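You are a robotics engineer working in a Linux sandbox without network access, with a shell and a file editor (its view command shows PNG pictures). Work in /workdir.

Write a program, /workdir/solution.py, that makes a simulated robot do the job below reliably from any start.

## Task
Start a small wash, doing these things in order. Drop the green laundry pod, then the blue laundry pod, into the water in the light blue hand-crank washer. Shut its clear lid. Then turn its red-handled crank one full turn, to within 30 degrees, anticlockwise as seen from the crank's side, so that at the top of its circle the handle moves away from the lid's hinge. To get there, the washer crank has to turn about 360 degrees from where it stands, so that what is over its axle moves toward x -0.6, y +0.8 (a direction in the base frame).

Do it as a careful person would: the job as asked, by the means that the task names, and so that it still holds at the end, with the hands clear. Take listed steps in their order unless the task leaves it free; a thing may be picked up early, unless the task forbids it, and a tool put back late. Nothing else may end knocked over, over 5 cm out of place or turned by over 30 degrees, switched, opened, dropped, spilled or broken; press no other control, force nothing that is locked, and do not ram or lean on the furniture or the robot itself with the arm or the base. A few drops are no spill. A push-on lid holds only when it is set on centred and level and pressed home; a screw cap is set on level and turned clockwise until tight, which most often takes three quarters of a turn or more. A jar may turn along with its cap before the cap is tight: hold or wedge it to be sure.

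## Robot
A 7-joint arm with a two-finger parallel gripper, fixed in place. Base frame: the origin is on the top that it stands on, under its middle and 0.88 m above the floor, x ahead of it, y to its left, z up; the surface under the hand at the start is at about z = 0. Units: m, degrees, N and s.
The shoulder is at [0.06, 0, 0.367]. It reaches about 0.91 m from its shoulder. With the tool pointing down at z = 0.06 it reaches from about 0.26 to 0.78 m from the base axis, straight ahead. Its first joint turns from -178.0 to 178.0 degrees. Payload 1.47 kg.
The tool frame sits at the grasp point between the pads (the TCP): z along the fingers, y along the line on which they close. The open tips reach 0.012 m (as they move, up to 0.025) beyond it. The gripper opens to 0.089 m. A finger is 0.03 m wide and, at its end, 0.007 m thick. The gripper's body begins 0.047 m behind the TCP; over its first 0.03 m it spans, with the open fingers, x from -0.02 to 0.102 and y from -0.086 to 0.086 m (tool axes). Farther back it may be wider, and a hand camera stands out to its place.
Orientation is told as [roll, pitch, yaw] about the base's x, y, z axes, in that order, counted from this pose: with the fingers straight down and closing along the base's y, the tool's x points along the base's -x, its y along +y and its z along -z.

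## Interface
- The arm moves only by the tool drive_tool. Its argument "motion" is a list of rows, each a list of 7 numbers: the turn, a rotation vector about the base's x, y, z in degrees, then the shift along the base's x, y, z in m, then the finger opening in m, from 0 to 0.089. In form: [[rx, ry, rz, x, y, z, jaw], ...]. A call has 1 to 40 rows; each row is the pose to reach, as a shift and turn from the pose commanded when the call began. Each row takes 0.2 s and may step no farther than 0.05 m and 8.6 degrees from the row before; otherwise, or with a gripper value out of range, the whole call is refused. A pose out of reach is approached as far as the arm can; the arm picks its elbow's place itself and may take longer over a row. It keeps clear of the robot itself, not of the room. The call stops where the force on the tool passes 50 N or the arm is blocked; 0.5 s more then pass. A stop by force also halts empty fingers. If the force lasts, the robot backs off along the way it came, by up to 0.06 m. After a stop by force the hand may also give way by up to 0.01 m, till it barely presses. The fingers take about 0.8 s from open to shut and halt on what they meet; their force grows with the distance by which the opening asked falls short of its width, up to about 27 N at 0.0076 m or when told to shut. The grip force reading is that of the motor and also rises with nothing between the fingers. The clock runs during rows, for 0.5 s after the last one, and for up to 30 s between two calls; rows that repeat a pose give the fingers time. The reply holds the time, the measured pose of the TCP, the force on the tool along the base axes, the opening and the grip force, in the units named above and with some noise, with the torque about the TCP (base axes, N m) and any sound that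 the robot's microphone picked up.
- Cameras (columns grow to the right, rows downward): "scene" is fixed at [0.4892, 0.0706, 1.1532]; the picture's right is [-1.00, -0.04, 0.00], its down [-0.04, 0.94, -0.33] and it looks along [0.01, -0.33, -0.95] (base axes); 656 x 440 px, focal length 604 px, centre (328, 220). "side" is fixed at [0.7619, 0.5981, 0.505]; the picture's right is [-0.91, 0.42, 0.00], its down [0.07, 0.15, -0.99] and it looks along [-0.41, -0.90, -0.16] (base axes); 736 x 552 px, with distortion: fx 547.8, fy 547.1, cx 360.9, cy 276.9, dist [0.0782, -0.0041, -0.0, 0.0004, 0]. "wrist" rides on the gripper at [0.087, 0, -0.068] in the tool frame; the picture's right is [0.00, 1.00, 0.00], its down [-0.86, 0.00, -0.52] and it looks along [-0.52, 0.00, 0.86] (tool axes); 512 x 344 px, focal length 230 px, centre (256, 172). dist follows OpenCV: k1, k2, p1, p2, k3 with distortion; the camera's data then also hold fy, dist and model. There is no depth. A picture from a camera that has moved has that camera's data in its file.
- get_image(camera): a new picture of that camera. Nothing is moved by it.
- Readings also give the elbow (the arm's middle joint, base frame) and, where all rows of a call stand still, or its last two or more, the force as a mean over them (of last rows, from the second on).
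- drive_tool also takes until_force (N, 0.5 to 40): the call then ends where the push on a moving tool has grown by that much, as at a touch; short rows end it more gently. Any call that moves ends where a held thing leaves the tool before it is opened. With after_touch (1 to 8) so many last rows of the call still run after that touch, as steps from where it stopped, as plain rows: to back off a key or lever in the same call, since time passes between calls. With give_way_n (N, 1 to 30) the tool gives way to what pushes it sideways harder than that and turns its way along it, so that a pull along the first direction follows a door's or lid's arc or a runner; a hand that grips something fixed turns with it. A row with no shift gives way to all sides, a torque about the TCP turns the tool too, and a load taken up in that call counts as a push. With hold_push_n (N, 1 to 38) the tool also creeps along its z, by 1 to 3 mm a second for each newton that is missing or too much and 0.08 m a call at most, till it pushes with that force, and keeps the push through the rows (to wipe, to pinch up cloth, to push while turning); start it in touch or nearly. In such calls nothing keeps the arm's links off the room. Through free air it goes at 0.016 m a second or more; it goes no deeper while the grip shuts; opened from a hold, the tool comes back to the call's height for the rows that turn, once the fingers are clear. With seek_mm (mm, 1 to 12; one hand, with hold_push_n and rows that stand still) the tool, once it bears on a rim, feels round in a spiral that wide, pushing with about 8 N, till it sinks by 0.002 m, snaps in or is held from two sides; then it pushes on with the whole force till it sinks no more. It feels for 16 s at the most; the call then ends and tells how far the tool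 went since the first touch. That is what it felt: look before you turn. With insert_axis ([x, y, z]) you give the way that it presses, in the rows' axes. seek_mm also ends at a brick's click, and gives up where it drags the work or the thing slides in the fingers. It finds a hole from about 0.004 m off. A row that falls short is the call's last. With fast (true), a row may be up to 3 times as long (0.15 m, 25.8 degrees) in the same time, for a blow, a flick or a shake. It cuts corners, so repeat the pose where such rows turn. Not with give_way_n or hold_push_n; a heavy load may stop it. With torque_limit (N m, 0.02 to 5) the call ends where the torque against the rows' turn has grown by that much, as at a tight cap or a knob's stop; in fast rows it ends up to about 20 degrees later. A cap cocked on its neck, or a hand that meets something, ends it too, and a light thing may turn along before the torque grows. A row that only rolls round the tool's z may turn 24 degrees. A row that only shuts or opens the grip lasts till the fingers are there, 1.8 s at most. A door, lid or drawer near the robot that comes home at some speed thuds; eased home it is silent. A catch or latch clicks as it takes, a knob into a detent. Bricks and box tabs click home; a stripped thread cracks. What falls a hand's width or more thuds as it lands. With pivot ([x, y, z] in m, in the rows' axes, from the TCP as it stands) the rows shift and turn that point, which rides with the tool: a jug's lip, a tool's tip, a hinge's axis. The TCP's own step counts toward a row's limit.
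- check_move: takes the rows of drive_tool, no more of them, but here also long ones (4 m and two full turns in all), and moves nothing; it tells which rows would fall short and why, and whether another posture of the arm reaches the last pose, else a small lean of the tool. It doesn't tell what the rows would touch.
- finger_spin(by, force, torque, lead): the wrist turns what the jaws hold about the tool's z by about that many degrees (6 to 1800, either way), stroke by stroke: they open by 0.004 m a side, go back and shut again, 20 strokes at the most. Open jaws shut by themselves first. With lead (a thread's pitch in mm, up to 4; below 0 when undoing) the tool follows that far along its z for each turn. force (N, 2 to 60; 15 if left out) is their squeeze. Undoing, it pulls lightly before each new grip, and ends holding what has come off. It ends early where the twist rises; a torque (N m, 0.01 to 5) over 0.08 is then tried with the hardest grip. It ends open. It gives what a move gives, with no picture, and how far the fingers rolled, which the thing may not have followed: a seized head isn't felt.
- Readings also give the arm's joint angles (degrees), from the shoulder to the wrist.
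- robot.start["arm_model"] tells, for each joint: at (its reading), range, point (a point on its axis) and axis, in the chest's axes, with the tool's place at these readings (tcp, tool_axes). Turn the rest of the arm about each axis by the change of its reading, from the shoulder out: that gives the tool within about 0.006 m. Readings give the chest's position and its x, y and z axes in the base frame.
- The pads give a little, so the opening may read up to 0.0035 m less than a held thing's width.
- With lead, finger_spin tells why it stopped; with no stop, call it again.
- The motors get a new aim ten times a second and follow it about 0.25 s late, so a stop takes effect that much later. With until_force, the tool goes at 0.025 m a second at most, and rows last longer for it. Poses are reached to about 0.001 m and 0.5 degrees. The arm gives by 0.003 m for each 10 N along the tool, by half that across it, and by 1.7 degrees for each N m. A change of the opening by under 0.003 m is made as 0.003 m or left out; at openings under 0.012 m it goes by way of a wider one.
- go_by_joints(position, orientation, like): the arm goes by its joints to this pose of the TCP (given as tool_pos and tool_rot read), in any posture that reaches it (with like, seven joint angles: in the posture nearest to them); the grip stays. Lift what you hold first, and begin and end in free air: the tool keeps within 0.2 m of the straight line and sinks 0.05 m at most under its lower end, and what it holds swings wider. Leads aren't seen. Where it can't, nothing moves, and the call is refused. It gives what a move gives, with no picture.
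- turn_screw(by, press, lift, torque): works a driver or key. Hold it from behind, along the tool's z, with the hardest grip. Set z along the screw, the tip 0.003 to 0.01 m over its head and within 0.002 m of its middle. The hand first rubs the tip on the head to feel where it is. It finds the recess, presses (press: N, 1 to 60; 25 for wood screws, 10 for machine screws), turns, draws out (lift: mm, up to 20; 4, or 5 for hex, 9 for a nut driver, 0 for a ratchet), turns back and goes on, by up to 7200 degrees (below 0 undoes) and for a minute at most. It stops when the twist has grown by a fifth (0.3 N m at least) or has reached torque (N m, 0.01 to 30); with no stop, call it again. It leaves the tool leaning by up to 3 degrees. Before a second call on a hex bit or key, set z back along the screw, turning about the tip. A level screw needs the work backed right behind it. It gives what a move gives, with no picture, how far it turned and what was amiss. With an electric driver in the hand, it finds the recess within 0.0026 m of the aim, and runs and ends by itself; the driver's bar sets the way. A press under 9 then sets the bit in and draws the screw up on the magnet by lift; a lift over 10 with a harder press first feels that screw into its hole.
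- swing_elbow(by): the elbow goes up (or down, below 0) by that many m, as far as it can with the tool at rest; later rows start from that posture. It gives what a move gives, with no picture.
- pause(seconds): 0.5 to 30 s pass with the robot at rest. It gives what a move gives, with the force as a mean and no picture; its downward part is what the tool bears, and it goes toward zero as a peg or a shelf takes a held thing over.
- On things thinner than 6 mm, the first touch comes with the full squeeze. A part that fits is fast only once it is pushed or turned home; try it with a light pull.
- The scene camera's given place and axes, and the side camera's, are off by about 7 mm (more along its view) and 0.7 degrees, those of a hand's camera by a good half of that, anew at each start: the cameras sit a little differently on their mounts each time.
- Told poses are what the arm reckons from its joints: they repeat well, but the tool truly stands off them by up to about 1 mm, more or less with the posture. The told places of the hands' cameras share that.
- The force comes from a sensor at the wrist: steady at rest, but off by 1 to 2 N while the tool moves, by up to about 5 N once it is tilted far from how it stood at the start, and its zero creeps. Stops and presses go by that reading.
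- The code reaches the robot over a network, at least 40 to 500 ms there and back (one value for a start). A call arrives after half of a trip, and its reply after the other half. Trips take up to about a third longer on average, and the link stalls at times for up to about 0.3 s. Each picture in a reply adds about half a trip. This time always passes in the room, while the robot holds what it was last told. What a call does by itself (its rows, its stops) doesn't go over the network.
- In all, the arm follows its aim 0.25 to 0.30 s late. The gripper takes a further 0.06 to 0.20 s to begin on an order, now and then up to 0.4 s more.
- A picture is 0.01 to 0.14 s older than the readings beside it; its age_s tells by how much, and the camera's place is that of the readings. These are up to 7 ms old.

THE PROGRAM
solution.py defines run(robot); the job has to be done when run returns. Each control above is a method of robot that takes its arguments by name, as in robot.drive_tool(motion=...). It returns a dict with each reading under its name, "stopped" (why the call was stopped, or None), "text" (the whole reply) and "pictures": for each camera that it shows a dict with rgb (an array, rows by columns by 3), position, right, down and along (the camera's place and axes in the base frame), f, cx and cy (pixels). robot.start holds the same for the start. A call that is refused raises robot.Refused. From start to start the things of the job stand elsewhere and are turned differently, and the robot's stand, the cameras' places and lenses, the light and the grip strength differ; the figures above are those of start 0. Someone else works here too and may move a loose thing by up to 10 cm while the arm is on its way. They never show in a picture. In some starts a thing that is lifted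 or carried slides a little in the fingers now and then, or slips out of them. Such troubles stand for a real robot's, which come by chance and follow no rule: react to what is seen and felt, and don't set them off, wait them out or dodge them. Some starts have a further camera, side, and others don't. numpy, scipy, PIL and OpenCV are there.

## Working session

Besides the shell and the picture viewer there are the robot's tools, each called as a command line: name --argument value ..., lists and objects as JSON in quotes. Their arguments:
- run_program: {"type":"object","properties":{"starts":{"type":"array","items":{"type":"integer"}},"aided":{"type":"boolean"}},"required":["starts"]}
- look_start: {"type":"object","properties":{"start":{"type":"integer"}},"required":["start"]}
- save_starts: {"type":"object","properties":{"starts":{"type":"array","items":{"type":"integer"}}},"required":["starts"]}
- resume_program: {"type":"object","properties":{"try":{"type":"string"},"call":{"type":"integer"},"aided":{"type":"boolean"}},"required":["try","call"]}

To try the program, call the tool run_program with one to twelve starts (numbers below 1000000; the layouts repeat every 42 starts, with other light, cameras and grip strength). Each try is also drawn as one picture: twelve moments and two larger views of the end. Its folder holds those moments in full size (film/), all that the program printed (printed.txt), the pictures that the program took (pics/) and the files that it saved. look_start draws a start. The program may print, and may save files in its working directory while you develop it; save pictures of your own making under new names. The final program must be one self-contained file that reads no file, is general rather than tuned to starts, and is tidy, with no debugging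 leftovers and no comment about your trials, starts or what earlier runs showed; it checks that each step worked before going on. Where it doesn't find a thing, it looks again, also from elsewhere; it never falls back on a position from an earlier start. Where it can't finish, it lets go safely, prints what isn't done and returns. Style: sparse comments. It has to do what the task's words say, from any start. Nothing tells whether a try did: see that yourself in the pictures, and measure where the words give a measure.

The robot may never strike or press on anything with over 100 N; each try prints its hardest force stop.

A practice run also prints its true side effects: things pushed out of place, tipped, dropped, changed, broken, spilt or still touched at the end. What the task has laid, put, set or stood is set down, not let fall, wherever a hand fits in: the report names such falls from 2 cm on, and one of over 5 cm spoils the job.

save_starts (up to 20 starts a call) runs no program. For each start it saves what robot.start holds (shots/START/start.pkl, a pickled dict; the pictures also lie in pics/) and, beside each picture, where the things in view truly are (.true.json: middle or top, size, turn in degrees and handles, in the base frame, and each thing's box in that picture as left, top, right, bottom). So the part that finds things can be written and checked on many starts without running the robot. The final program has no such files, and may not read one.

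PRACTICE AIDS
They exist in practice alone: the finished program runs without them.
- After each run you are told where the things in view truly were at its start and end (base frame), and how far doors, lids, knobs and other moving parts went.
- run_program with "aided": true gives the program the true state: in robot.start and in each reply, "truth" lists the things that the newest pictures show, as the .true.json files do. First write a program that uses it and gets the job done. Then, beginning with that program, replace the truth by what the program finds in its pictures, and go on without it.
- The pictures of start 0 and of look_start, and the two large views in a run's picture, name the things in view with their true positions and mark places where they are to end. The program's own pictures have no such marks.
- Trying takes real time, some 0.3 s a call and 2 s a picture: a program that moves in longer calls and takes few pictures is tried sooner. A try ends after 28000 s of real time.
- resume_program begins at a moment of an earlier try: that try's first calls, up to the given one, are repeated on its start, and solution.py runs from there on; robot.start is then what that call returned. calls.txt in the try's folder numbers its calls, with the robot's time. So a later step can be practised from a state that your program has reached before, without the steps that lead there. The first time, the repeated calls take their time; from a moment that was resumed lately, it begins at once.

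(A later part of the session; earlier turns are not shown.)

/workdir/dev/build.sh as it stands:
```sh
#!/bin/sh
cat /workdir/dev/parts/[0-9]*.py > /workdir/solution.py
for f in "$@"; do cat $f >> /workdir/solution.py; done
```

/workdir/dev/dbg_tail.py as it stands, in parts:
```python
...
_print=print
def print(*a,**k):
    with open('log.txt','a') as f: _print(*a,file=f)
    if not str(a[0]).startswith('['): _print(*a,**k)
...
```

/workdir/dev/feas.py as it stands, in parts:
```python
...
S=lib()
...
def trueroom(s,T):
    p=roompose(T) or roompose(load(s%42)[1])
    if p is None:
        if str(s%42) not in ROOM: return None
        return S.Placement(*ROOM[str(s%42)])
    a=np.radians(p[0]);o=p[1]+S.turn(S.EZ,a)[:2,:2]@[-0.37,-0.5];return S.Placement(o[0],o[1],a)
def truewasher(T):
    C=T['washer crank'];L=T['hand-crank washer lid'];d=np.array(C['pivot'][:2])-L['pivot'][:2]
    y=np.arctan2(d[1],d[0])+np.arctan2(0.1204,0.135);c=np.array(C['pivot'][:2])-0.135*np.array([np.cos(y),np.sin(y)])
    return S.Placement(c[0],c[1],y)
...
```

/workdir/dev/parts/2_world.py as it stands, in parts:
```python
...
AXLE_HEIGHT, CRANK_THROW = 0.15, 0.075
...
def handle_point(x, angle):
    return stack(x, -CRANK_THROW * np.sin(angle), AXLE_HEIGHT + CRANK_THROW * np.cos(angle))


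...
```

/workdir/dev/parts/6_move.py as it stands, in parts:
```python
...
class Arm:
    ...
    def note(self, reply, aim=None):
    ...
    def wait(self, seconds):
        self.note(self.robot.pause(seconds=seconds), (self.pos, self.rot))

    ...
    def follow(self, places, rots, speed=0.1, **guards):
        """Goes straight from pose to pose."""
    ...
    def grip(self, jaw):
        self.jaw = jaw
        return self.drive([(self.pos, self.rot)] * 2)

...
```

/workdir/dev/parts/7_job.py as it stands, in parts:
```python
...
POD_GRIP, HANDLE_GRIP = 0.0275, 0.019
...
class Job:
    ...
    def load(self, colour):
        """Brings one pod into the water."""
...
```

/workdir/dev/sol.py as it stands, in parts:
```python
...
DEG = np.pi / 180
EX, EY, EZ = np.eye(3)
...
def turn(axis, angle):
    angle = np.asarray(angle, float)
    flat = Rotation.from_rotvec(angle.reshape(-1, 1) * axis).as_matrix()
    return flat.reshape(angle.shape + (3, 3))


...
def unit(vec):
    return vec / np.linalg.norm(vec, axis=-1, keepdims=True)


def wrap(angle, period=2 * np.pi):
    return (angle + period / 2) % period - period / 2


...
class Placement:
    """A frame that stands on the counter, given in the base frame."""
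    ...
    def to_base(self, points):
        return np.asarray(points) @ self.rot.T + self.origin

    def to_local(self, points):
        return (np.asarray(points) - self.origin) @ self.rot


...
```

resume_program --try "019_start178" --call 107 --aided true

```text
start 178: the program ran to its end; ended at 206 s after 4 calls; force stops 0; side effects: crank washer crank is still touched; picture: runs/020_start178/film.png
truly, at the start (base frame, m): laundry pod middle [0.362, -0.062, 0.009], turned 49.0 degrees; hand-crank washer middle [0.647, 0.014, 0.109], turned -94.0 degrees; laundry pod middle [0.239, -0.071, 0.009], turned -40.0 degrees; hand-crank washer lid middle [0.728, 0.011, 0.333], turned to 74.7 degrees (shut 0.0, open 100.0); washer crank middle [0.627, -0.146, 0.201], turned to -0.0 degrees (shut 0.0, open 360.0)
truly, at the end (base frame, m): laundry pod middle [0.641, 0.047, 0.103], turned -171.0 degrees; hand-crank washer middle [0.647, 0.014, 0.109], turned -94.0 degrees; laundry pod middle [0.649, -0.006, 0.103], turned 80.0 degrees; hand-crank washer lid middle [0.637, 0.017, 0.218], turned to -0.0 degrees (shut 0.0, open 100.0); washer crank middle [0.602, -0.144, 0.106], turned to 149.8 degrees (shut 0.0, open 360.0); top centre laundry drawer middle [0.522, -0.106, -0.15], slid to 0.0 (shut 0.0, open 0.42); detergent dispenser middle [0.21, -0.359, 0.097], turned -180.0 degrees; detergent dispenser pump middle [0.21, -0.342, 0.22], slid to -0.0 (shut 0.0, open 0.014)
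truly, parts that move: hand-crank washer lid turns from 0 (shut) to 100 (open) degrees: 74.7 at the start, -0 to 74.7 on the way, -0 at the end; washer crank turns from 0 (shut) to 360 (open) degrees: -0 at the start, -0.2 to 149.8 on the way, 149.8 at the end; detergent dispenser pump slides from 0 (shut) to 14 (open) mm: -0 at the start, -0 to -0 on the way, -0 at the end; top centre laundry drawer slides from 0 (shut) to 420 (open) mm: 0 at the start, 0 to 0 on the way, 0 at the end; spin dryer power switch turns from 0 (shut) to 12 (open) degrees: -0 at the start, -0 to -0 on the way, -0 at the end
[[ 0.74358659  0.00203856 -0.66863654]
 [ 0.14184673 -0.97771519  0.15476599]
 [-0.6534206  -0.20992582 -0.72730507]] [9.6, 62.7, -61.7, 97.8, 85.0, 99.1, 10.7]
 F [-2.4, 0.3, -0.5] T [0.09, -0.04, 0.04] op 0.0232 20.5 pos [ 0.2032 -0.068   0.1203]
     [{'name': 'laundry pod', 'centre': [0.641, 0.047, 0.103], 'size': [0.04, 0.04, 0.017], 'yaw': -171.0, 'tilt': 0, 'foot_top_z': [0.094, 0.111]}, {'name': 'hand-crank washer', 'centre': [0.647, 0.014, 0.109], 'size': [0.255, 0.237, 0.218], 'yaw': -94.0, 'tilt': 0, 'foot_top_z': [0.0, 0.218]}, {'name': 'laundry pod', 'centre': [0.649, -0.006, 0.103], 'size': [0.04, 0.04, 0.017], 'yaw': 80.0, 'tilt': 180, 'foot_top_z': [0.094, 0.111]}, {'name': 'hand-crank washer lid', 'centre': [0.637, 0.017, 0.218], 'handles': [[0.587, 0.02, 0.239]], 'moves': 'turns', 'axis': [0.07, 1.0, 0.0], 'pivot': [0.758, 0.009, 0.216], 'now': -0.0, 'shut_open': [0.0, 100.0]}, {'name': 'washer crank', 'centre': [0.583, -0.143, 0.124], 'handles': [[0.561, -0.163, 0.113]], 'moves': 'turns', 'axis': [-0.07, -1.0, 0.0], 'pivot': [0.629, -0.118, 0.15], 'now': 120.0, 'shut_open': [0.0, 360.0]}, {'name': 'top centre laundry drawer', 'centre': [0.522, -0.106, -0.15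], 'handles': [[0.522, 0.123, -0.09]], 'moves': 'slides', 'axis': [0.0, 1.0, 0.0], 'now': 0.0, 'shut_open': [0.0, 0.42]}, {'name': 'detergent dispenser', 'centre': [0.21, -0.359, 0.097], 'size': [0.102, 0.102, 0.194], 'yaw': -180.0, 'tilt': 0, 'foot_top_z': [0.0, 0.194]}, {'name': 'drip tub', 'centre': [0.915, -0.3, 0.014], 'size': [0.08, 0.16, 0.028], 'yaw': 0.0, 'tilt': 0, 'foot_top_z': [0.0, 0.028]}, {'name': 'detergent dispenser pump', 'centre': [0.21, -0.342, 0.22], 'handles': [[0.21, -0.359, 0.228]], 'moves': 'slides', 'axis': [0.0, 0.0, -1.0], 'now': -0.0, 'shut_open': [0.0, 0.014]}]
None t: 206.0
tool_pos: [0.5819, -0.1838, 0.0912]
tool_rot: [-50.6, -29.5, 117.5]
wrist_force: [-3.9, 1.7, 0.1]
ft_torque: [0.01, -0.1, 0.13]
opening: 0.0232
grip_force: 20.0
joint angles: [6.3, 62.6, -54.1, 107.3, 105.7, 95.4, -19.5]
elbow: [0.337, -0.012, 0.4749]
joints allow a turn about the tool's z of: [190.0, -160.0]
chest position: [0.0, 0.0, 0.3669]
chest axes: [[1.0, 0.0, 0.0], [0.0, 1.0, 0.0], [0.0, 0.0, 1.0]]
end F [-3.9, 1.7, 0.1] T [0.01, -0.1, 0.13] op 0.0232 20.0 pos [ 0.2039 -0.0439  0.0912]
     [('ndry pod', None, None), ('k washer', None, None), ('ndry pod', None, None), ('sher lid', None, None), ('er crank', None, None), ('y drawer', None, None)]
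```

```bash
cd /workdir/dev; cat > e6.py <<'E'

def run(robot):
    _print(robot.start['text'])
    for i in range(3):
        r=robot.get_image(camera='scene')
        _print([(t['name'][-6:],t['centre'],t.get('yaw'),t.get('tilt'),t.get('now')) for t in r['truth'] if 'washer' in t['name'] or 'pod' in t['name']])
        robot.pause(seconds=0.5)
E
./build.sh dbg_tail.py e6.py
```

```text
(no output)
```

resume_program --try "019_start178" --call 108 --aided true

```text
start 178: the program ran to its end; ended at 209 s after 6 calls; force stops 0; side effects: spilled 4 ml or g; crank washer was pushed out of place; crank washer crank is still touched; something was spilt; picture: runs/021_start178/film.png
truly, at the start (base frame, m): laundry pod middle [0.362, -0.062, 0.009], turned 49.0 degrees; hand-crank washer middle [0.647, 0.014, 0.109], turned -94.0 degrees; laundry pod middle [0.239, -0.071, 0.009], turned -40.0 degrees; hand-crank washer lid middle [0.728, 0.011, 0.333], turned to 74.7 degrees (shut 0.0, open 100.0); washer crank middle [0.627, -0.146, 0.201], turned to -0.0 degrees (shut 0.0, open 360.0)
truly, at the end (base frame, m): hand-crank washer middle [0.436, -0.007, 0.109], turned -62.0 degrees; hand-crank washer lid middle [0.426, -0.01, 0.218], turned to -0.0 degrees (shut 0.0, open 100.0); washer crank middle [0.538, -0.135, 0.116], turned to 229.1 degrees (shut 0.0, open 360.0); top centre laundry drawer middle [0.522, -0.106, -0.15], slid to 0.0 (shut 0.0, open 0.42); detergent dispenser middle [0.21, -0.359, 0.097], turned -180.0 degrees; detergent dispenser pump middle [0.21, -0.342, 0.22], slid to -0.0 (shut 0.0, open 0.014)
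truly, parts that move: hand-crank washer lid turns from 0 (shut) to 100 (open) degrees: 74.7 at the start, -0 to 74.7 on the way, -0 at the end; washer crank turns from 0 (shut) to 360 (open) degrees: -0 at the start, -0 to 229.1 on the way, 229.1 at the end; top centre laundry drawer slides from 0 (shut) to 420 (open) mm: 0 at the start, 0 to 0 on the way, 0 at the end; detergent dispenser pump slides from 0 (shut) to 14 (open) mm: -0 at the start, -0 to -0 on the way, -0 at the end
t: 205.7
tool_pos: [0.5822, -0.1836, 0.0921]
tool_rot: [-50.5, -29.8, 117.6]
wrist_force: [2.1, -1.0, -0.4]
ft_torque: [0.13, 0.01, 0.11]
opening: 0.0203
grip_force: 2.6
joint angles: [6.3, 62.7, -54.3, 107.0, 105.6, 95.7, -19.1]
elbow: [0.3369, -0.0119, 0.474]
joints allow a turn about the tool's z of: [190.0, -160.0]
chest position: [0.0, 0.0, 0.3669]
chest axes: [[1.0, 0.0, 0.0], [0.0, 1.0, 0.0], [0.0, 0.0, 1.0]]
stopped in row 7: the held thing left the tool; the commanded pose is now the measured one
[('washer', [0.436, -0.007, 0.109], -62.0, 0, None), ('ry pod', [0.48, -0.05, 0.093], 6.0, 165, None), ('er lid', [0.426, -0.01, 0.218], None, None, -0.0), (' crank', [0.538, -0.135, 0.116], None, None, 229.1)]
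[('washer', [0.436, -0.007, 0.109], -62.0, 0, None), ('er lid', [0.426, -0.01, 0.218], None, None, -0.0), (' crank', [0.538, -0.135, 0.116], None, None, 229.1)]
[('washer', [0.436, -0.007, 0.109], -62.0, 0, None), ('er lid', [0.426, -0.01, 0.218], None, None, -0.0), (' crank', [0.538, -0.135, 0.116], None, None, 229.1)]
```

```bash
cd /workdir/dev; cat > e5.py <<'E'

def run(robot):
    class A(Arm):
        def __init__(s,robot):
            s.robot=robot;s.jaw=HANDLE_GRIP;s.clicks=0;s.note(robot.start)
    a=A(robot)
    W=Placement(0.6389,0.0168,266.3*DEG)
    ax=W.rot[:,0];c=W.to_base(AXLE_HEIGHT*EZ)
    p0,r0=a.pos,a.rot
    for i in range(24):
        R=turn(ax,np.array([15,30] if i%2==0 else [15,0])*DEG)
        st=a.follow([c+r@(p0-c) for r in R],[r@r0 for r in R],until_force=20)
        _print(i,a.reply['t'],st,a.reply['wrist_force'],a.opening,[(t['centre'],t.get('now',t.get('yaw'))) for t in a.reply['truth'] if t['name'] in('hand-crank washer','washer crank')] if i%6==0 or st else '')
        if st: break
    robot.get_image(camera='wrist')
E
./build.sh dbg_tail.py e5.py
```

```text
(no output)
```

resume_program --try "019_start178" --call 107 --aided true

```text
start 178: the program ran to its end; ended at 247 s after 21 calls; force stops 0; side effects: crank washer was pushed out of place; crank washer crank is still touched; picture: runs/022_start178/film.png
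truly, at the start (base frame, m): laundry pod middle [0.362, -0.062, 0.009], turned 49.0 degrees; hand-crank washer middle [0.647, 0.014, 0.109], turned -94.0 degrees; laundry pod middle [0.239, -0.071, 0.009], turned -40.0 degrees; hand-crank washer lid middle [0.728, 0.011, 0.333], turned to 74.7 degrees (shut 0.0, open 100.0); washer crank middle [0.627, -0.146, 0.201], turned to -0.0 degrees (shut 0.0, open 360.0)
truly, at the end (base frame, m): hand-crank washer middle [0.543, 0.036, 0.109], turned -67.0 degrees; hand-crank washer lid middle [0.533, 0.034, 0.218], turned to -0.0 degrees (shut 0.0, open 100.0); washer crank middle [0.567, -0.128, 0.11], turned to 141.6 degrees (shut 0.0, open 360.0); top centre laundry drawer middle [0.522, -0.106, -0.15], slid to 0.0 (shut 0.0, open 0.42); detergent dispenser middle [0.21, -0.359, 0.097], turned -180.0 degrees; detergent dispenser pump middle [0.21, -0.342, 0.22], slid to -0.0 (shut 0.0, open 0.014)
truly, parts that move: hand-crank washer lid turns from 0 (shut) to 100 (open) degrees: 74.7 at the start, -0 to 74.7 on the way, -0 at the end; washer crank turns from 0 (shut) to 360 (open) degrees: -0 at the start, -0 to 149.8 on the way, 141.6 at the end; top centre laundry drawer slides from 0 (shut) to 420 (open) mm: 0 at the start, 0 to 0 on the way, 0 at the end; detergent dispenser pump slides from 0 (shut) to 14 (open) mm: -0 at the start, -0 to -0 on the way, -0 at the end
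0 205.7 None [-2.6, -0.7, -0.3] 0.0232 [([0.647, 0.014, 0.109], -94.0), ([0.602, -0.144, 0.106], 149.3)]
1 207.9 None [-0.8, -1.6, -0.7] 0.0232 
2 210.0 None [-3.9, -1.5, -0.1] 0.0232 
3 212.2 None [-1.1, -1.4, -0.7] 0.0232 
4 214.4 None [-2.5, -1.3, -0.3] 0.0232 
5 216.6 None [-0.1, -1.9, -0.7] 0.0232 
6 218.7 None [-2.0, -1.2, -0.3] 0.0232 [([0.648, 0.014, 0.109], -94.0), ([0.602, -0.144, 0.106], 149.2)]
7 220.9 None [-0.9, -0.9, -0.7] 0.0232 
8 223.1 None [-2.3, -0.9, -0.2] 0.0232 
9 225.3 None [0.2, -1.4, -0.9] 0.0232 
10 227.5 None [-4.3, 0.1, 0.3] 0.0232 
11 229.6 None [0.8, -0.5, -0.6] 0.0232 
12 231.8 None [-1.4, -0.1, -0.4] 0.0232 [([0.648, 0.014, 0.109], -94.0), ([0.603, -0.144, 0.106], 149.6)]
13 234.0 None [0.0, -1.2, -1.0] 0.0232 
14 236.2 None [-3.2, -0.1, -0.2] 0.0232 
15 238.4 None [-0.1, -0.7, -0.8] 0.0232 
16 240.5 None [-2.5, 0.5, 0.3] 0.0232 
17 242.7 None [0.4, -1.5, -0.6] 0.0232 
18 244.9 None [-3.5, -0.3, -0.1] 0.0232 [([0.648, 0.014, 0.109], -94.0), ([0.602, -0.144, 0.106], 149.4)]
19 246.9 stopped in row 6: the force on the tool changed by as much as was asked; the commanded pose now lies on the row's line, as far along as the tool got [3.1, 5.9, 7.1] 0.0347 [([0.543, 0.036, 0.109], -67.0), ([0.568, -0.128, 0.11], 141.3)]
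```

```bash
cd /workdir/dev; cat > e5.py <<'E'

def run(robot):
    class A(Arm):
        def __init__(s,robot):
            s.robot=robot;s.jaw=HANDLE_GRIP;s.clicks=0;s.note(robot.start)
    a=A(robot)
    W=Placement(0.6389,0.0168,266.3*DEG)
    ax=W.rot[:,0];c=W.to_base(AXLE_HEIGHT*EZ)
    p0,r0=a.pos,a.rot
    def go(angs):
        R=turn(ax,np.array(angs)*DEG)
        return a.follow([c+r@(p0-c) for r in R],[r@r0 for r in R],until_force=20)
    def state():
        robot.get_image(camera='scene');a.wait(0.5)
        return [(t['centre'],t.get('now',t.get('yaw'))) for t in a.reply['truth'] if t['name'] in('hand-crank washer','washer crank')]
    go([12,24])
    for i in range(5): a.wait(30)
    _print('still',a.reply['t'],a.opening,state())
    for jaw,n in ((0.028,60),(0.022,60),(0.019,100)):
        a.grip(jaw)
        for i in range(n):
            st=go([15,30] if i%2==0 else [15,0])
            if st: break
        _print(jaw,i,a.reply['t'],st,a.reply['wrist_force'],a.opening,a.reply['grip_force'],state())
        if st: break
E
./build.sh dbg_tail.py e5.py
```

```text
(no output)
```

resume_program --try "019_start178" --call 107 --aided true

```text
start 178: the program ran to its end; ended at 377 s after 18 calls; force stops 0; side effects: crank washer was pushed out of place; crank washer crank is still touched; picture: runs/023_start178/film.png
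truly, at the start (base frame, m): laundry pod middle [0.362, -0.062, 0.009], turned 49.0 degrees; hand-crank washer middle [0.647, 0.014, 0.109], turned -94.0 degrees; laundry pod middle [0.239, -0.071, 0.009], turned -40.0 degrees; hand-crank washer lid middle [0.728, 0.011, 0.333], turned to 74.7 degrees (shut 0.0, open 100.0); washer crank middle [0.627, -0.146, 0.201], turned to -0.0 degrees (shut 0.0, open 360.0)
truly, at the end (base frame, m): laundry pod middle [0.505, 0.074, 0.107], turned -26.0 degrees; hand-crank washer middle [0.503, 0.019, 0.109], turned -58.0 degrees; laundry pod middle [0.535, 0.026, 0.102], turned -157.0 degrees; hand-crank washer lid middle [0.494, 0.015, 0.218], turned to -0.0 degrees (shut 0.0, open 100.0); washer crank middle [0.568, -0.131, 0.101], turned to 161.4 degrees (shut 0.0, open 360.0); top centre laundry drawer middle [0.522, -0.106, -0.15], slid to 0.0 (shut 0.0, open 0.42); detergent dispenser middle [0.21, -0.359, 0.097], turned -180.0 degrees; detergent dispenser pump middle [0.21, -0.342, 0.22], slid to -0.0 (shut 0.0, open 0.014)
truly, parts that move: hand-crank washer lid turns from 0 (shut) to 100 (open) degrees: 74.7 at the start, -0 to 74.7 on the way, -0 at the end; washer crank turns from 0 (shut) to 360 (open) degrees: -0 at the start, -0 to 161.9 on the way, 161.4 at the end; top centre laundry drawer slides from 0 (shut) to 420 (open) mm: 0 at the start, 0 to 0 on the way, 0 at the end; detergent dispenser pump slides from 0 (shut) to 14 (open) mm: -0 at the start, -0 to -0 on the way, -0 at the end
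still 358.2 0.0232 [([0.647, 0.014, 0.109], -94.0), ([0.598, -0.144, 0.109], 143.9)]
0.028 6 376.1 stopped in row 7: the force on the tool changed by as much as was asked; the commanded pose now lies on the row's line, as far along as the tool got [4.4, -0.5, 0.6] 0.0328 10.2 [([0.503, 0.019, 0.109], -58.0), ([0.568, -0.131, 0.101], 161.4)]
```

```bash
cd /workdir/dev; cat > e5.py <<'E'

def run(robot):
    class A(Arm):
        def __init__(s,robot):
            s.robot=robot;s.jaw=HANDLE_GRIP;s.clicks=0;s.note(robot.start)
    a=A(robot)
    W=Placement(0.6389,0.0168,266.3*DEG)
    ax=W.rot[:,0];c=W.to_base(AXLE_HEIGHT*EZ)
    P0,R0=a.pos,a.rot
    def go(angs):
        R=turn(ax,np.array(angs)*DEG)
        return a.follow([c+r@(p0-c) for r in R],[r@r0 for r in R],until_force=20)
    def state():
        robot.get_image(camera='scene');a.wait(0.5)
        return [(t['centre'],t.get('now',t.get('yaw'))) for t in a.reply['truth'] if t['name'] in('hand-crank washer','washer crank')]
    for dx,skew,jaw,n in CONFIGS:
        a.grip(0.04)
        p0=P0+dx*ax;r0=turn(unit(np.cross(ax,R0[:,1])),skew*DEG)@R0
        a.follow([p0],[r0]);a.grip(jaw);op=a.opening
        for i in range(n):
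            st=go([15,30,15,0]*2)
            if st or abs(a.opening-op)>.003: break
        _print((dx,skew,jaw),'strokes',4*i+4,a.reply['t'],st and st[:40],a.reply['wrist_force'],op,a.opening,a.reply['grip_force'],state())
        if i<n-1: break
CONFIGS=[(-0.015,0,0.019,25),(0.008,0,0.019,25),(0,3,0.019,25),(0,0,0.019,25)]
E
./build.sh dbg_tail.py e5.py
```

```text
(no output)
```

resume_program --try "019_start178" --call 107 --aided true

```text
start 178: the program crashed; ended at 208 s after 3 calls; force stops 0; side effects: crank washer crank is still touched; picture: runs/024_start178/film.png
truly, at the start (base frame, m): laundry pod middle [0.362, -0.062, 0.009], turned 49.0 degrees; hand-crank washer middle [0.647, 0.014, 0.109], turned -94.0 degrees; laundry pod middle [0.239, -0.071, 0.009], turned -40.0 degrees; hand-crank washer lid middle [0.728, 0.011, 0.333], turned to 74.7 degrees (shut 0.0, open 100.0); washer crank middle [0.627, -0.146, 0.201], turned to -0.0 degrees (shut 0.0, open 360.0)
truly, at the end (base frame, m): laundry pod middle [0.641, 0.047, 0.103], turned -171.0 degrees; hand-crank washer middle [0.647, 0.014, 0.109], turned -94.0 degrees; laundry pod middle [0.649, -0.006, 0.103], turned 80.0 degrees; hand-crank washer lid middle [0.637, 0.017, 0.218], turned to -0.0 degrees (shut 0.0, open 100.0); washer crank middle [0.583, -0.143, 0.124], turned to 120.5 degrees (shut 0.0, open 360.0); top centre laundry drawer middle [0.522, -0.106, -0.15], slid to 0.0 (shut 0.0, open 0.42); detergent dispenser middle [0.21, -0.359, 0.097], turned -180.0 degrees; detergent dispenser pump middle [0.21, -0.342, 0.22], slid to -0.0 (shut 0.0, open 0.014)
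truly, parts that move: hand-crank washer lid turns from 0 (shut) to 100 (open) degrees: 74.7 at the start, -0 to 74.7 on the way, -0 at the end; washer crank turns from 0 (shut) to 360 (open) degrees: -0 at the start, -0 to 120.5 on the way, 120.5 at the end; top centre laundry drawer slides from 0 (shut) to 420 (open) mm: 0 at the start, 0 to 0 on the way, 0 at the end; detergent dispenser pump slides from 0 (shut) to 14 (open) mm: -0 at the start, -0 to -0 on the way, -0 at the end
Traceback (most recent call last):
  File "solution.py", line 1722, in run
    a.follow([p0],[r0]);a.grip(jaw);op=a.opening
                        ~~~~~~^^^^^
  File "solution.py", line 1671, in g
    r=f(self,*a,**k);after(self,r,*a,**k);return r
                     ~~~~~^^^^^^^^^^^^^^^
  File "solution.py", line 1685, in <lambda>
    _wrap(Arm,'grip',lambda s,r,j: j in(POD_GRIP,HANDLE_GRIP) and _log('  grip',s.opening,s.reply['grip_force'],'F',s.reply['wrist_force'],'crank %.0f'%(s.world.crank/DEG)))
                                                                                                                                                         ^^^^^^^
AttributeError: 'A' object has no attribute 'world'
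```

```bash
cd /workdir/dev; (echo "_print=print"; cat e5.py) > e5b.py; mv e5b.py e5.py; ./build.sh e5.py
```

```text
(no output)
```

resume_program --try "019_start178" --call 107 --aided true

```text
start 178: the program ran to its end; ended at 247 s after 11 calls; force stops 0; side effects: crank washer was pushed out of place; crank washer crank is still touched; something was spilt; picture: runs/025_start178/film.png
truly, at the start (base frame, m): laundry pod middle [0.362, -0.062, 0.009], turned 49.0 degrees; hand-crank washer middle [0.647, 0.014, 0.109], turned -94.0 degrees; laundry pod middle [0.239, -0.071, 0.009], turned -40.0 degrees; hand-crank washer lid middle [0.728, 0.011, 0.333], turned to 74.7 degrees (shut 0.0, open 100.0); washer crank middle [0.627, -0.146, 0.201], turned to -0.0 degrees (shut 0.0, open 360.0)
truly, at the end (base frame, m): hand-crank washer middle [0.541, 0.026, 0.109], turned -72.0 degrees; hand-crank washer lid middle [0.53, 0.025, 0.218], turned to -0.0 degrees (shut 0.0, open 100.0); washer crank middle [0.574, -0.132, 0.099], turned to 171.1 degrees (shut 0.0, open 360.0); top centre laundry drawer middle [0.522, -0.106, -0.15], slid to 0.0 (shut 0.0, open 0.42); detergent dispenser middle [0.21, -0.359, 0.097], turned -180.0 degrees; detergent dispenser pump middle [0.21, -0.342, 0.22], slid to -0.0 (shut 0.0, open 0.014)
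truly, parts that move: hand-crank washer lid turns from 0 (shut) to 100 (open) degrees: 74.7 at the start, -0 to 74.7 on the way, -0 at the end; washer crank turns from 0 (shut) to 360 (open) degrees: -0 at the start, -0 to 171.3 on the way, 171.1 at the end; top centre laundry drawer slides from 0 (shut) to 420 (open) mm: 0 at the start, 0 to 0 on the way, 0 at the end; detergent dispenser pump slides from 0 (shut) to 14 (open) mm: -0 at the start, -0 to -0 on the way, -0 at the end
(-0.015, 0, 0.019) strokes 24 246.0 stopped in row 12: the force on the tool [1.3, 6.0, 4.5] 0.0232 0.0265 16.8 [([0.541, 0.026, 0.109], -72.0), ([0.574, -0.132, 0.099], 171.1)]
```

```bash
cd /workdir/dev; sed -i 's/^CONFIGS=.*/CONFIGS=[(0,0,0.019,40)]/' e5.py; ./build.sh e5.py
```

```text
(no output)
```

resume_program --try "019_start178" --call 95 --aided true

```text
start 178: the program ran to its end; ended at 203 s after 8 calls; force stops 0; side effects: crank washer was pushed out of place; crank washer crank is still touched; picture: runs/026_start178/film.png
truly, at the start (base frame, m): laundry pod middle [0.362, -0.062, 0.009], turned 49.0 degrees; hand-crank washer middle [0.647, 0.014, 0.109], turned -94.0 degrees; laundry pod middle [0.239, -0.071, 0.009], turned -40.0 degrees; hand-crank washer lid middle [0.728, 0.011, 0.333], turned to 74.7 degrees (shut 0.0, open 100.0); washer crank middle [0.627, -0.146, 0.201], turned to -0.0 degrees (shut 0.0, open 360.0)
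truly, at the end (base frame, m): laundry pod middle [0.54, 0.086, 0.102], turned -133.0 degrees; hand-crank washer middle [0.522, 0.018, 0.109], turned -68.0 degrees; laundry pod middle [0.575, 0.047, 0.102], turned -1.0 degrees; hand-crank washer lid middle [0.512, 0.016, 0.218], turned to -0.0 degrees (shut 0.0, open 100.0); washer crank middle [0.553, -0.143, 0.197], turned to 24.8 degrees (shut 0.0, open 360.0); top centre laundry drawer middle [0.522, -0.106, -0.15], slid to 0.0 (shut 0.0, open 0.42); detergent dispenser pump middle [0.21, -0.342, 0.22], slid to -0.0 (shut 0.0, open 0.014); detergent dispenser middle [0.21, -0.359, 0.097], turned -180.0 degrees
truly, parts that move: hand-crank washer lid turns from 0 (shut) to 100 (open) degrees: 74.7 at the start, -0 to 74.7 on the way, -0 at the end; washer crank turns from 0 (shut) to 360 (open) degrees: -0 at the start, -0.2 to 30 on the way, 24.8 at the end; detergent dispenser pump slides from 0 (shut) to 14 (open) mm: -0 at the start, -0 to -0 on the way, -0 at the end; top centre laundry drawer slides from 0 (shut) to 420 (open) mm: 0 at the start, 0 to 0 on the way, 0 at the end; spin dryer power switch turns from 0 (shut) to 12 (open) degrees: -0 at the start, -0 to -0 on the way, -0 at the end
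(0, 0, 0.019) strokes 12 201.7 stopped in row 6: the force on the tool  [2.0, -1.6, -0.3] 0.0232 0.0272 16.3 [([0.522, 0.018, 0.109], -68.0), ([0.553, -0.143, 0.197], 24.8)]
```

```bash
cd /workdir/dev; sed -i 's/^CONFIGS=.*/CONFIGS=[(0,0,0.034,50),(0,0,0.019,25)]/' e5.py; sed -i 's/^    P0,R0=a.pos,a.rot/    P0,R0=a.pos,a.rot;_print((W.rot.T@R0).round(2),W.to_local(P0))/' e5.py; ./build.sh e5.py
```

```text
(no output)
```

resume_program --try "019_start178" --call 91 --aided true

```text
start 178: the program ran to its end; ended at 576 s after 63 calls; force stops 0; side effects: crank washer was pushed out of place; picture: runs/027_start178/film.png
truly, at the start (base frame, m): laundry pod middle [0.362, -0.062, 0.009], turned 49.0 degrees; hand-crank washer middle [0.647, 0.014, 0.109], turned -94.0 degrees; laundry pod middle [0.239, -0.071, 0.009], turned -40.0 degrees; hand-crank washer lid middle [0.728, 0.011, 0.333], turned to 74.7 degrees (shut 0.0, open 100.0); washer crank middle [0.627, -0.146, 0.201], turned to -0.0 degrees (shut 0.0, open 360.0)
truly, at the end (base frame, m): laundry pod middle [0.518, 0.032, 0.103], turned 58.0 degrees; hand-crank washer middle [0.518, 0.01, 0.109], turned -67.0 degrees; laundry pod middle [0.562, 0.007, 0.102], turned 31.0 degrees; hand-crank washer lid middle [0.508, 0.009, 0.218], turned to -0.0 degrees (shut 0.0, open 100.0); washer crank middle [0.604, -0.127, 0.189], turned to -40.7 degrees (shut 0.0, open 360.0); top centre laundry drawer middle [0.522, -0.106, -0.15], slid to 0.0 (shut 0.0, open 0.42); detergent dispenser pump middle [0.21, -0.342, 0.22], slid to -0.0 (shut 0.0, open 0.014); detergent dispenser middle [0.21, -0.359, 0.097], turned -180.0 degrees
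truly, parts that move: hand-crank washer lid turns from 0 (shut) to 100 (open) degrees: 74.7 at the start, -0 to 74.7 on the way, -0 at the end; washer crank turns from 0 (shut) to 360 (open) degrees: -0 at the start, -40.7 to 7.1 on the way, -40.7 at the end; detergent dispenser pump slides from 0 (shut) to 14 (open) mm: -0 at the start, -0 to -0 on the way, -0 at the end; top centre laundry drawer slides from 0 (shut) to 420 (open) mm: 0 at the start, 0 to 0 on the way, 0 at the end; spin dryer power switch turns from 0 (shut) to 12 (open) degrees: -0 at the start, -0 to -0 on the way, -0 at the end
[[ 0.76 -0.   -0.65]
 [ 0.49 -0.65  0.58]
 [-0.42 -0.76 -0.5 ]] [ 0.2027122  -0.00913756  0.2316    ]
(0, 0, 0.034) strokes 200 548.0 None [0.9, -0.9, 0.2] 0.034 0.0344 0.1 [([0.518, 0.01, 0.109], -67.0), ([0.601, -0.129, 0.192], -35.7)]
(0, 0, 0.019) strokes 12 574.3 stopped in row 22: the arm was blocked ( [1.7, -1.3, 0.1] 0.02 0.0193 0.1 [([0.518, 0.01, 0.109], -67.0), ([0.604, -0.127, 0.189], -40.7)]
```

```bash
cd /workdir/dev; cat feas.py | head -40; cat common.py | head -50
```

```text
import sys,time;sys.path.insert(0,'/workdir')
from common import *
import importlib.util
def lib():
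    src=''.join(open(f).read() for f in sorted(glob.glob('/workdir/dev/parts/[0-9]*.py')))
    open('/workdir/dev/sol.py','w').write(src);import sol;return sol
S=lib()
ROOM=json.load(open('/workdir/dev/rooms.json')) if os.path.exists('/workdir/dev/rooms.json') else {}
def trueroom(s,T):
    p=roompose(T) or roompose(load(s%42)[1])
    if p is None:
        if str(s%42) not in ROOM: return None
        return S.Placement(*ROOM[str(s%42)])
    a=np.radians(p[0]);o=p[1]+S.turn(S.EZ,a)[:2,:2]@[-0.37,-0.5];return S.Placement(o[0],o[1],a)
def truewasher(T):
    C=T['washer crank'];L=T['hand-crank washer lid'];d=np.array(C['pivot'][:2])-L['pivot'][:2]
    y=np.arctan2(d[1],d[0])+np.arctan2(0.1204,0.135);c=np.array(C['pivot'][:2])-0.135*np.array([np.cos(y),np.sin(y)])
    return S.Placement(c[0],c[1],y)
def views(d,cams=('scene','wrist')): return [S.View(d['pictures'][c],c=='wrist',S.from_reading(d['joint angles']),d['opening']) for c in cams]
def why(w,m,p):
    k=len(p.postures);st=m.state()
    if 'lid' in st: st['lid']=[np.broadcast_to(a,k)[:,None] for a in st['lid']]
    if 'crank' in st: st['crank']=st['crank'][:,None]
    c=w.clearances(p.postures,np.broadcast_to(m.jaw,k),touching=m.touching,**st)
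    return {n:round(float(v.min()),2) for n,v in c.items() if v.min()<1}
if __name__=='__main__':
    for s in ([int(a) for a in sys.argv[1:]] or starts()):
        d,T=load(s);w=S.World();w.room=trueroom(s,T) or S.Placement(-.37,-.5,0);w.washer=truewasher(T);w.washer_doubt=0.002
        if s in (17,27,33) and trueroom(s,T) is None: continue
        w.pods={str(i):S.Placement(*p['centre'][:2],np.radians(p['yaw'])) for i,p in enumerate(T['pods'])}
        P=S.Planner(w);q=S.from_reading(d['joint angles']);t0=time.time();out=f'{s} start {w.clearance(q[None],.089)[0]:.1f}'
        for name,m in [('p0',S.Pick('0',w.pods['0'])),('p1',S.Pick('1',w.pods['1'])),('drop',S.Drop(w.washer)),('nudge',S.PushLid(w.washer,S.LID_OPEN,45*S.DEG)),('press',S.PushLid(w.washer,8*S.DEG,0)),('crank',S.TurnCrank(w.washer,0,2*np.pi))]:
            if name=='drop': w.pods={}
            if name=='press': w.lid=(0,0)
            p=P.search(m,q)[0];out+=f' {name} {p.clearance:.1f}'
            if p.clearance<0.8: out+=f' {why(w,m,p)} {(p.choice).round(2)}'
        print(out,'t %.0f'%(time.time()-t0),flush=True)
import pickle,json,glob,os,numpy as np,cv2
def starts():
    return [s for s in sorted(int(os.path.basename(p)) for p in glob.glob('/workdir/shots/*')) if os.path.exists(f'/workdir/shots/{s}/start.pkl')]
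def load(s):
    d=pickle.load(open(f'/workdir/shots/{s}/start.pkl','rb'))
    T={}
    pods=[]
    others=[]
    for f in glob.glob(f'/workdir/shots/{s}/pics/*.true.json'):
        for t in json.load(open(f))['things']:
            if t['name']=='laundry pod':
                if t['centre'] not in [p['centre'] for p in pods]: pods.append(t)
            elif t['name'] in('hand-crank washer','hand-crank washer lid','washer crank'): T[t['name']]=t
            elif t['centre'] not in [p['centre'] for p in others]: others.append(t)
    T['pods']=pods;T['others']=others
    return d,T
def montage(ims,cols,scale=1.0,labels=None):
    ims=[cv2.resize(i,None,fx=scale,fy=scale,interpolation=cv2.INTER_AREA if scale<1 else cv2.INTER_CUBIC) for i in ims]
    h=max(i.shape[0] for i in ims);w=max(i.shape[1] for i in ims)
    rows=(len(ims)+cols-1)//cols
    M=np.zeros((rows*h,cols*w,3),np.uint8)
    for k,i in enumerate(ims):
        r,c=divmod(k,cols);M[r*h:r*h+i.shape[0],c*w:c*w+i.shape[1]]=i
        if labels: cv2.putText(M,str(labels[k]),(c*w+4,r*h+18),cv2.FONT_HERSHEY_SIMPLEX,0.6,(255,0,0),2)
    return M
def save(p,rgb): cv2.imwrite(p,rgb[...,::-1])
def roompose(T):
    "room frame = base frame of start 0; returns (angle, offset) with base = R(angle) room + offset"
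    ref={'dryer sheet box':([0.722,-0.305],-179),'floor cleaner bottle':([0.09,-0.309],172),'salt block':([0.864,-0.313],-177)}
    for o in T['others']:
        if o['name'] in ref:
            p,y=ref[o['name']];d=(o['yaw']-y+180)%360-180;a=round(d/45)*45
            if abs(d-a)>1.5: continue
            c,s=np.cos(np.radians(a)),np.sin(np.radians(a))
            return a,np.array(o['centre'][:2])-np.array([[c,-s],[s,c]])@p
```

```bash
cd /workdir/dev; cat > ov.py <<'E'
from feas import *
for s in range(42):
    if s in (6,8,28,41): continue
    d,T=load(s);r=trueroom(s,T)
    if r is None: print(s,'?');continue
    w=truewasher(T);c=r.to_local(w.to_base(np.c_[S.PLATE_CORNERS,[0]*4]))
    print(s,'room xy',r.to_local(w.origin)[:2].round(3),'yaw %.0f'%np.degrees(S.wrap(w.yaw-r.yaw)),'plate x %.3f %.3f ymax %.3f'%(c[:,0].min(),c[:,0].max(),c[:,1].max()),'OVER' if c[:,1].max()>.615 else '','ran' if s in (0,1,2,3,4,5,7,12,13,16,21,25,35,15,9,10,34) else '')
E
OMP_NUM_THREADS=1 python ov.py
```

```text
0 room xy [0.923 0.341] yaw -144 plate x 0.765 1.082 ymax 0.495  ran
1 room xy [1.042 0.485] yaw 150 plate x 0.886 1.199 ymax 0.632 OVER ran
2 room xy [1.058 0.405] yaw 111 plate x 0.921 1.195 ymax 0.555  ran
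3 room xy [0.957 0.275] yaw 145 plate x 0.799 1.116 ymax 0.427  ran
4 room xy [1.075 0.413] yaw 118 plate x 0.929 1.221 ymax 0.569  ran
5 room xy [1.02  0.507] yaw -84 plate x 0.908 1.133 ymax 0.641 OVER ran
7 room xy [1.08  0.377] yaw 74 plate x 0.950 1.210 ymax 0.523  ran
9 room xy [1.049 0.342] yaw -162 plate x 0.901 1.198 ymax 0.475  ran
10 room xy [1.008 0.517] yaw -94 plate x 0.900 1.115 ymax 0.647 OVER ran
11 room xy [0.881 0.462] yaw 157 plate x 0.728 1.034 ymax 0.603  
12 room xy [1.023 0.298] yaw -6 plate x 0.890 1.155 ymax 0.409  ran
13 room xy [1.077 0.415] yaw -101 plate x 0.956 1.199 ymax 0.555  ran
14 room xy [0.987 0.436] yaw -46 plate x 0.829 1.144 ymax 0.594  
15 room xy [1.027 0.305] yaw -172 plate x 0.891 1.163 ymax 0.421  ran
16 room xy [1.006 0.362] yaw 8 plate x 0.870 1.142 ymax 0.477  ran
17 room xy [1.057 0.358] yaw 94 plate x 0.950 1.164 ymax 0.487  
18 room xy [1.06  0.339] yaw 38 plate x 0.901 1.218 ymax 0.494  
19 room xy [0.925 0.416] yaw 48 plate x 0.769 1.081 ymax 0.574  
20 room xy [0.944 0.387] yaw 148 plate x 0.787 1.102 ymax 0.537  
21 room xy [0.973 0.308] yaw -145 plate x 0.816 1.132 ymax 0.460  ran
22 room xy [1.045 0.434] yaw 115 plate x 0.904 1.188 ymax 0.588  
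23 room xy [1.088 0.477] yaw 78 plate x 0.965 1.212 ymax 0.618 OVER 
24 room xy [1.071 0.439] yaw 97 plate x 0.958 1.185 ymax 0.573  
25 room xy [1.038 0.328] yaw -73 plate x 0.907 1.169 ymax 0.475  ran
26 room xy [1.066 0.297] yaw 158 plate x 0.915 1.218 ymax 0.436  
27 room xy [0.776 0.475] yaw 122 plate x 0.626 0.926 ymax 0.632 OVER 
29 room xy [1.064 0.478] yaw -167 plate x 0.922 1.206 ymax 0.603  
30 room xy [1.065 0.314] yaw 161 plate x 0.916 1.215 ymax 0.449  
31 room xy [0.892 0.417] yaw 178 plate x 0.765 1.020 ymax 0.522  
32 room xy [0.991 0.405] yaw 91 plate x 0.890 1.092 ymax 0.530  
33 room xy [0.973 0.31 ] yaw 135 plate x 0.816 1.131 ymax 0.467  
34 room xy [1.008 0.387] yaw -92 plate x 0.904 1.111 ymax 0.514  ran
35 room xy [1.12  0.449] yaw 3 plate x 0.991 1.248 ymax 0.555  ran
36 room xy [0.918 0.452] yaw -93 plate x 0.811 1.025 ymax 0.582  
37 room xy [1.082 0.517] yaw -157 plate x 0.930 1.235 ymax 0.658 OVER 
38 room xy [1.033 0.382] yaw 177 plate x 0.905 1.162 ymax 0.488  
39 room xy [1.062 0.3  ] yaw 80 plate x 0.942 1.181 ymax 0.438  
40 room xy [0.978 0.389] yaw 119 plate x 0.831 1.126 ymax 0.545  
```

```bash
cd /workdir/dev; cat > e7.py <<'E'
_print=print
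def run(robot):
    class A(Arm):
        def __init__(s,robot):
            s.robot=robot;s.jaw=HANDLE_GRIP;s.clicks=0;s.note(robot.start)
    a=A(robot)
    W=Placement(0.6389,0.0168,266.3*DEG)
    ax=W.rot[:,0];c=W.to_base(AXLE_HEIGHT*EZ);h=W.to_base(handle_point(0.19,0.0))
    def state():
        robot.get_image(camera='scene');a.wait(0.5)
        return [(t['centre'],t.get('now',t.get('yaw'))) for t in a.reply['truth'] if t['name'] in('hand-crank washer','washer crank')]
    a.grip(0.06)
    y=W.rot.T@a.rot[:,1];R=turn(ax,-np.arctan2(-y[2],-y[1]))
    p0,r0=h+R@(a.pos-h),R@a.rot
    _print(a.follow([h+turn(ax,-np.arctan2(-y[2],-y[1])/2)@(a.pos-h),p0],[turn(ax,-np.arctan2(-y[2],-y[1])/2)@a.rot,r0],until_force=5),(W.rot.T@r0).round(2),state())
    for name,jaw,amp in (('air',0.089,8),('tangent',0.034,20)):
        a.grip(jaw)
        for k in range(4):
            for i in range(10):
                angs=np.array([.5,1,.5,0,-.5,-1,-.5,0]*2)*amp*DEG
                st=a.follow([p0+W.to_base(handle_point(0.19,t))-h for t in angs],[r0]*len(angs),until_force=20)
                if st: break
            s=state();_print(name,k,a.reply['t'],st and st[:30],a.reply['wrist_force'],s)
            if s[0][0][0]<0.62: return
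E
./build.sh e7.py
```

```text
(no output)
```

resume_program --try "019_start178" --call 91 --aided true

```text
start 178: the program ran to its end; ended at 706 s after 102 calls; force stops 0; side effects: crank washer was pushed out of place; picture: runs/028_start178/film.png
truly, at the start (base frame, m): laundry pod middle [0.362, -0.062, 0.009], turned 49.0 degrees; hand-crank washer middle [0.647, 0.014, 0.109], turned -94.0 degrees; laundry pod middle [0.239, -0.071, 0.009], turned -40.0 degrees; hand-crank washer lid middle [0.728, 0.011, 0.333], turned to 74.7 degrees (shut 0.0, open 100.0); washer crank middle [0.627, -0.146, 0.201], turned to -0.0 degrees (shut 0.0, open 360.0)
truly, at the end (base frame, m): hand-crank washer middle [0.517, 0.026, 0.109], turned -75.0 degrees; hand-crank washer lid middle [0.506, 0.026, 0.218], turned to -0.0 degrees (shut 0.0, open 100.0); washer crank middle [0.592, -0.12, 0.175], turned to -61.0 degrees (shut 0.0, open 360.0); top centre laundry drawer middle [0.522, -0.106, -0.15], slid to 0.0 (shut 0.0, open 0.42); dryer sheet box middle [0.722, -0.305, 0.635], turned -179.0 degrees; detergent dispenser pump middle [0.21, -0.342, 0.22], slid to -0.0 (shut 0.0, open 0.014); colour sheet box middle [0.722, -0.37, 0.635], turned -178.0 degrees
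truly, parts that move: hand-crank washer lid turns from 0 (shut) to 100 (open) degrees: 74.7 at the start, -0 to 74.7 on the way, -0 at the end; washer crank turns from 0 (shut) to 360 (open) degrees: -0 at the start, -61 to -0 on the way, -61 at the end; top centre laundry drawer slides from 0 (shut) to 420 (open) mm: 0 at the start, 0 to 0 on the way, 0 at the end; detergent dispenser pump slides from 0 (shut) to 14 (open) mm: -0 at the start, -0 to -0 on the way, -0 at the end
None [[ 0.76 -0.   -0.65]
 [-0.   -1.    0.  ]
 [-0.65 -0.   -0.76]] [([0.647, 0.014, 0.109], -94.0), ([0.627, -0.146, 0.201], -0.2)]
air 0 219.3 None [0.3, -0.2, -0.8] [([0.647, 0.014, 0.109], -94.0), ([0.627, -0.146, 0.201], -0.2)]
air 1 260.3 None [0.1, -0.3, -1.0] [([0.647, 0.014, 0.109], -94.0), ([0.627, -0.146, 0.201], -0.2)]
air 2 301.2 None [0.1, -0.4, -0.9] [([0.647, 0.014, 0.109], -94.0), ([0.627, -0.146, 0.201], -0.2)]
air 3 342.1 None [0.0, -0.4, -0.7] [([0.647, 0.014, 0.109], -94.0), ([0.627, -0.146, 0.201], -0.2)]
tangent 0 434.2 None [1.5, -0.4, 0.3] [([0.647, 0.014, 0.109], -94.0), ([0.631, -0.146, 0.201], -5.1)]
tangent 1 525.0 None [1.8, -0.3, 0.4] [([0.647, 0.014, 0.109], -94.0), ([0.631, -0.146, 0.201], -5.1)]
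tangent 2 615.7 None [1.0, -0.2, -0.2] [([0.647, 0.014, 0.109], -94.0), ([0.631, -0.146, 0.201], -4.9)]
tangent 3 706.3 None [0.4, -0.3, -0.5] [([0.517, 0.026, 0.109], -75.0), ([0.592, -0.12, 0.175], -61.0)]
```

```bash
cd /workdir
for r in 013_start131 013_start127 019_start202; do echo $r; grep -E "fit 2|grip 0.02" runs/$r/log.txt | sed -n '3,5p' | cut -c1-110; t=$(grep -E "grip 0.02" runs/$r/log.txt | head -1 | sed 's/^\[ *\([0-9]*\).*/\1/'); awk -v t=$t '$2>t-3 && $2<t+3' runs/$r/calls.txt; done
```

```text
013_start131
[ 233  31]   fit 2 (0.6508 0.0071 276.1) c -0.5 [103  22   0] [0.87 0.79 0.  ] True [ 3.7  1.2 -5.8 -0.1  0.1 
[ 263  40]   grip 0.0236 17.0 F [-0.6, -0.2, 0.8] crank -1
[ 271  40]   grip 0.0236 19.0 F [-0.9, -0.3, 0.8] crank 29
126 260.8 s drive_tool
127 263.1 s drive_tool
128 265.6 s drive_tool
013_start127
[ 189  23]   fit 2 (0.6710 -0.0156 149.5) c -0.2 [105  27   4] [0.88 1.   1.  ] True [-0.9 -2.8  3.8  0.1 -0. 
[ 206  26]   grip 0.0236 16.7 F [0.0, -0.1, 0.7] crank -0
[ 214  26]   grip 0.0236 15.9 F [0.3, -0.1, -0.2] crank 30
107 203.3 s drive_tool
108 204.2 s drive_tool
109 206.2 s drive_tool
110 208.7 s drive_tool
019_start202
[ 183  21]   fit 2 (0.6378 -0.1134 268.1) c -0.2 [115  36   0] [0.91 1.   0.  ] True [-0.5 -2.1  2.9 -0.1  0.1
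[ 212  32]   grip 0.0227 16.8 F [0.9, -1.0, 0.7] crank -0
[ 220  32]   grip 0.0227 16.8 F [0.6, -0.9, 0.1] crank 30
102 209.6 s drive_tool
103 212.1 s drive_tool
104 214.5 s drive_tool
```

```bash
cd /workdir/dev; cat > e8.py <<'E'
_print=print
def run(robot):
    class A(Arm):
        def __init__(s,robot):
            s.robot=robot;s.jaw=HANDLE_GRIP;s.clicks=0;s.note(robot.start)
    a=A(robot)
    W=min((Placement(x,y,t*DEG) for x,y,t in WS),key=lambda W:np.linalg.norm(W.to_base(handle_point(.19,0.))-a.pos))
    ax=W.rot[:,0];c=W.to_base(AXLE_HEIGHT*EZ)
    p0,r0=a.pos,a.rot;t0=a.reply['t'];op=a.opening
    for i in range(40):
        R=turn(ax,np.array([15,30,15,0]*2)*DEG)
        st=a.follow([c+r@(p0-c) for r in R],[r@r0 for r in R],until_force=20)
        if st or abs(a.opening-op)>.003: break
    _print('loaded for',a.reply['t']-t0,st and st[:40],op,a.opening)
WS=[(0.6508,0.0071,276.1),(0.6710,-0.0156,149.5),(0.6378,-0.1134,268.1)]
E
./build.sh e8.py
```

```text
(no output)
```

resume_program --try "013_start131" --call 127

```text
start 131: the program ran to its end; ended at 588 s after 40 calls; force stops 0; side effects: crank washer crank is still touched; picture: runs/029_start131/film.png
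truly, at the start (base frame, m): laundry pod middle [0.215, 0.044, 0.009], turned -152.0 degrees; hand-crank washer middle [0.661, 0.006, 0.109], turned -84.0 degrees; laundry pod middle [0.275, -0.212, 0.009], turned 101.0 degrees; hand-crank washer lid middle [0.74, 0.017, 0.333], turned to 74.7 degrees (shut 0.0, open 100.0); washer crank middle [0.668, -0.155, 0.201], turned to -0.0 degrees (shut 0.0, open 360.0); floor cleaner bottle middle [0.09, -0.309, 0.709], turned 172.0 degrees; floor cleaner bottle middle [0.091, -0.382, 0.709], turned 175.0 degrees; drain cleaner bottle middle [-0.004, -0.309, 0.699], turned 179.0 degrees; drain cleaner bottle middle [-0.004, -0.38, 0.699], turned -178.0 degrees; dryer sheet box middle [0.722, -0.305, 0.635], turned -179.0 degrees; detergent dispenser pump middle [0.21, -0.342, 0.22], slid to -0.0 (shut 0.0, open 0.014); bulb box middle [0.431, -0.32, 0.995], turned -173.0 degrees; colour sheet box middle [0.722, -0.37, 0.635], turned -178.0 degrees; toilet cleaner bottle middle [-0.092, -0.375, 0.692], turned -180.0 degrees
truly, at the end (base frame, m): laundry pod middle [0.601, -0.039, 0.102], turned 177.0 degrees; hand-crank washer middle [0.66, 0.006, 0.109], turned -84.0 degrees; laundry pod middle [0.696, -0.048, 0.103], turned -14.0 degrees; hand-crank washer lid middle [0.65, 0.007, 0.218], turned to -0.0 degrees (shut 0.0, open 100.0); washer crank middle [0.667, -0.155, 0.201], turned to 1.0 degrees (shut 0.0, open 360.0); drip tub middle [0.915, -0.3, 0.014], turned 0.0 degrees; top centre laundry drawer middle [0.522, -0.106, -0.15], slid to 0.0 (shut 0.0, open 0.42); dryer sheet box middle [0.722, -0.305, 0.635], turned -179.0 degrees; spin dryer power switch middle [1.06, -0.069, 0.076], turned to -0.0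 degrees (shut 0.0, open 12.0); colour sheet box middle [0.722, -0.37, 0.635], turned -178.0 degrees; spin dryer lid middle [1.11, -0.239, 0.281], turned to -0.0 degrees (shut 0.0, open 100.0)
truly, parts that move: hand-crank washer lid turns from 0 (shut) to 100 (open) degrees: 74.7 at the start, -0 to 74.7 on the way, -0 at the end; washer crank turns from 0 (shut) to 360 (open) degrees: -0 at the start, -0.5 to 1.2 on the way, 1 at the end; detergent dispenser pump slides from 0 (shut) to 14 (open) mm: -0 at the start, -0 to -0 on the way, -0 at the end; top centre laundry drawer slides from 0 (shut) to 420 (open) mm: 0 at the start, 0 to 0 on the way, 0 at the end; right laundry drawer slides from 0 (shut) to 420 (open) mm: 0 at the start, 0 to 0 on the way, 0 at the end; spin dryer power switch turns from 0 (shut) to 12 (open) degrees: -0 at the start, -0 to -0 on the way, -0 at the end; spin dryer lid turns from 0 (shut) to 100 (open) degrees: -0 at the start, -0 to -0 on the way, -0 at the end
loaded for 325.1 None 0.0236 0.0236
```

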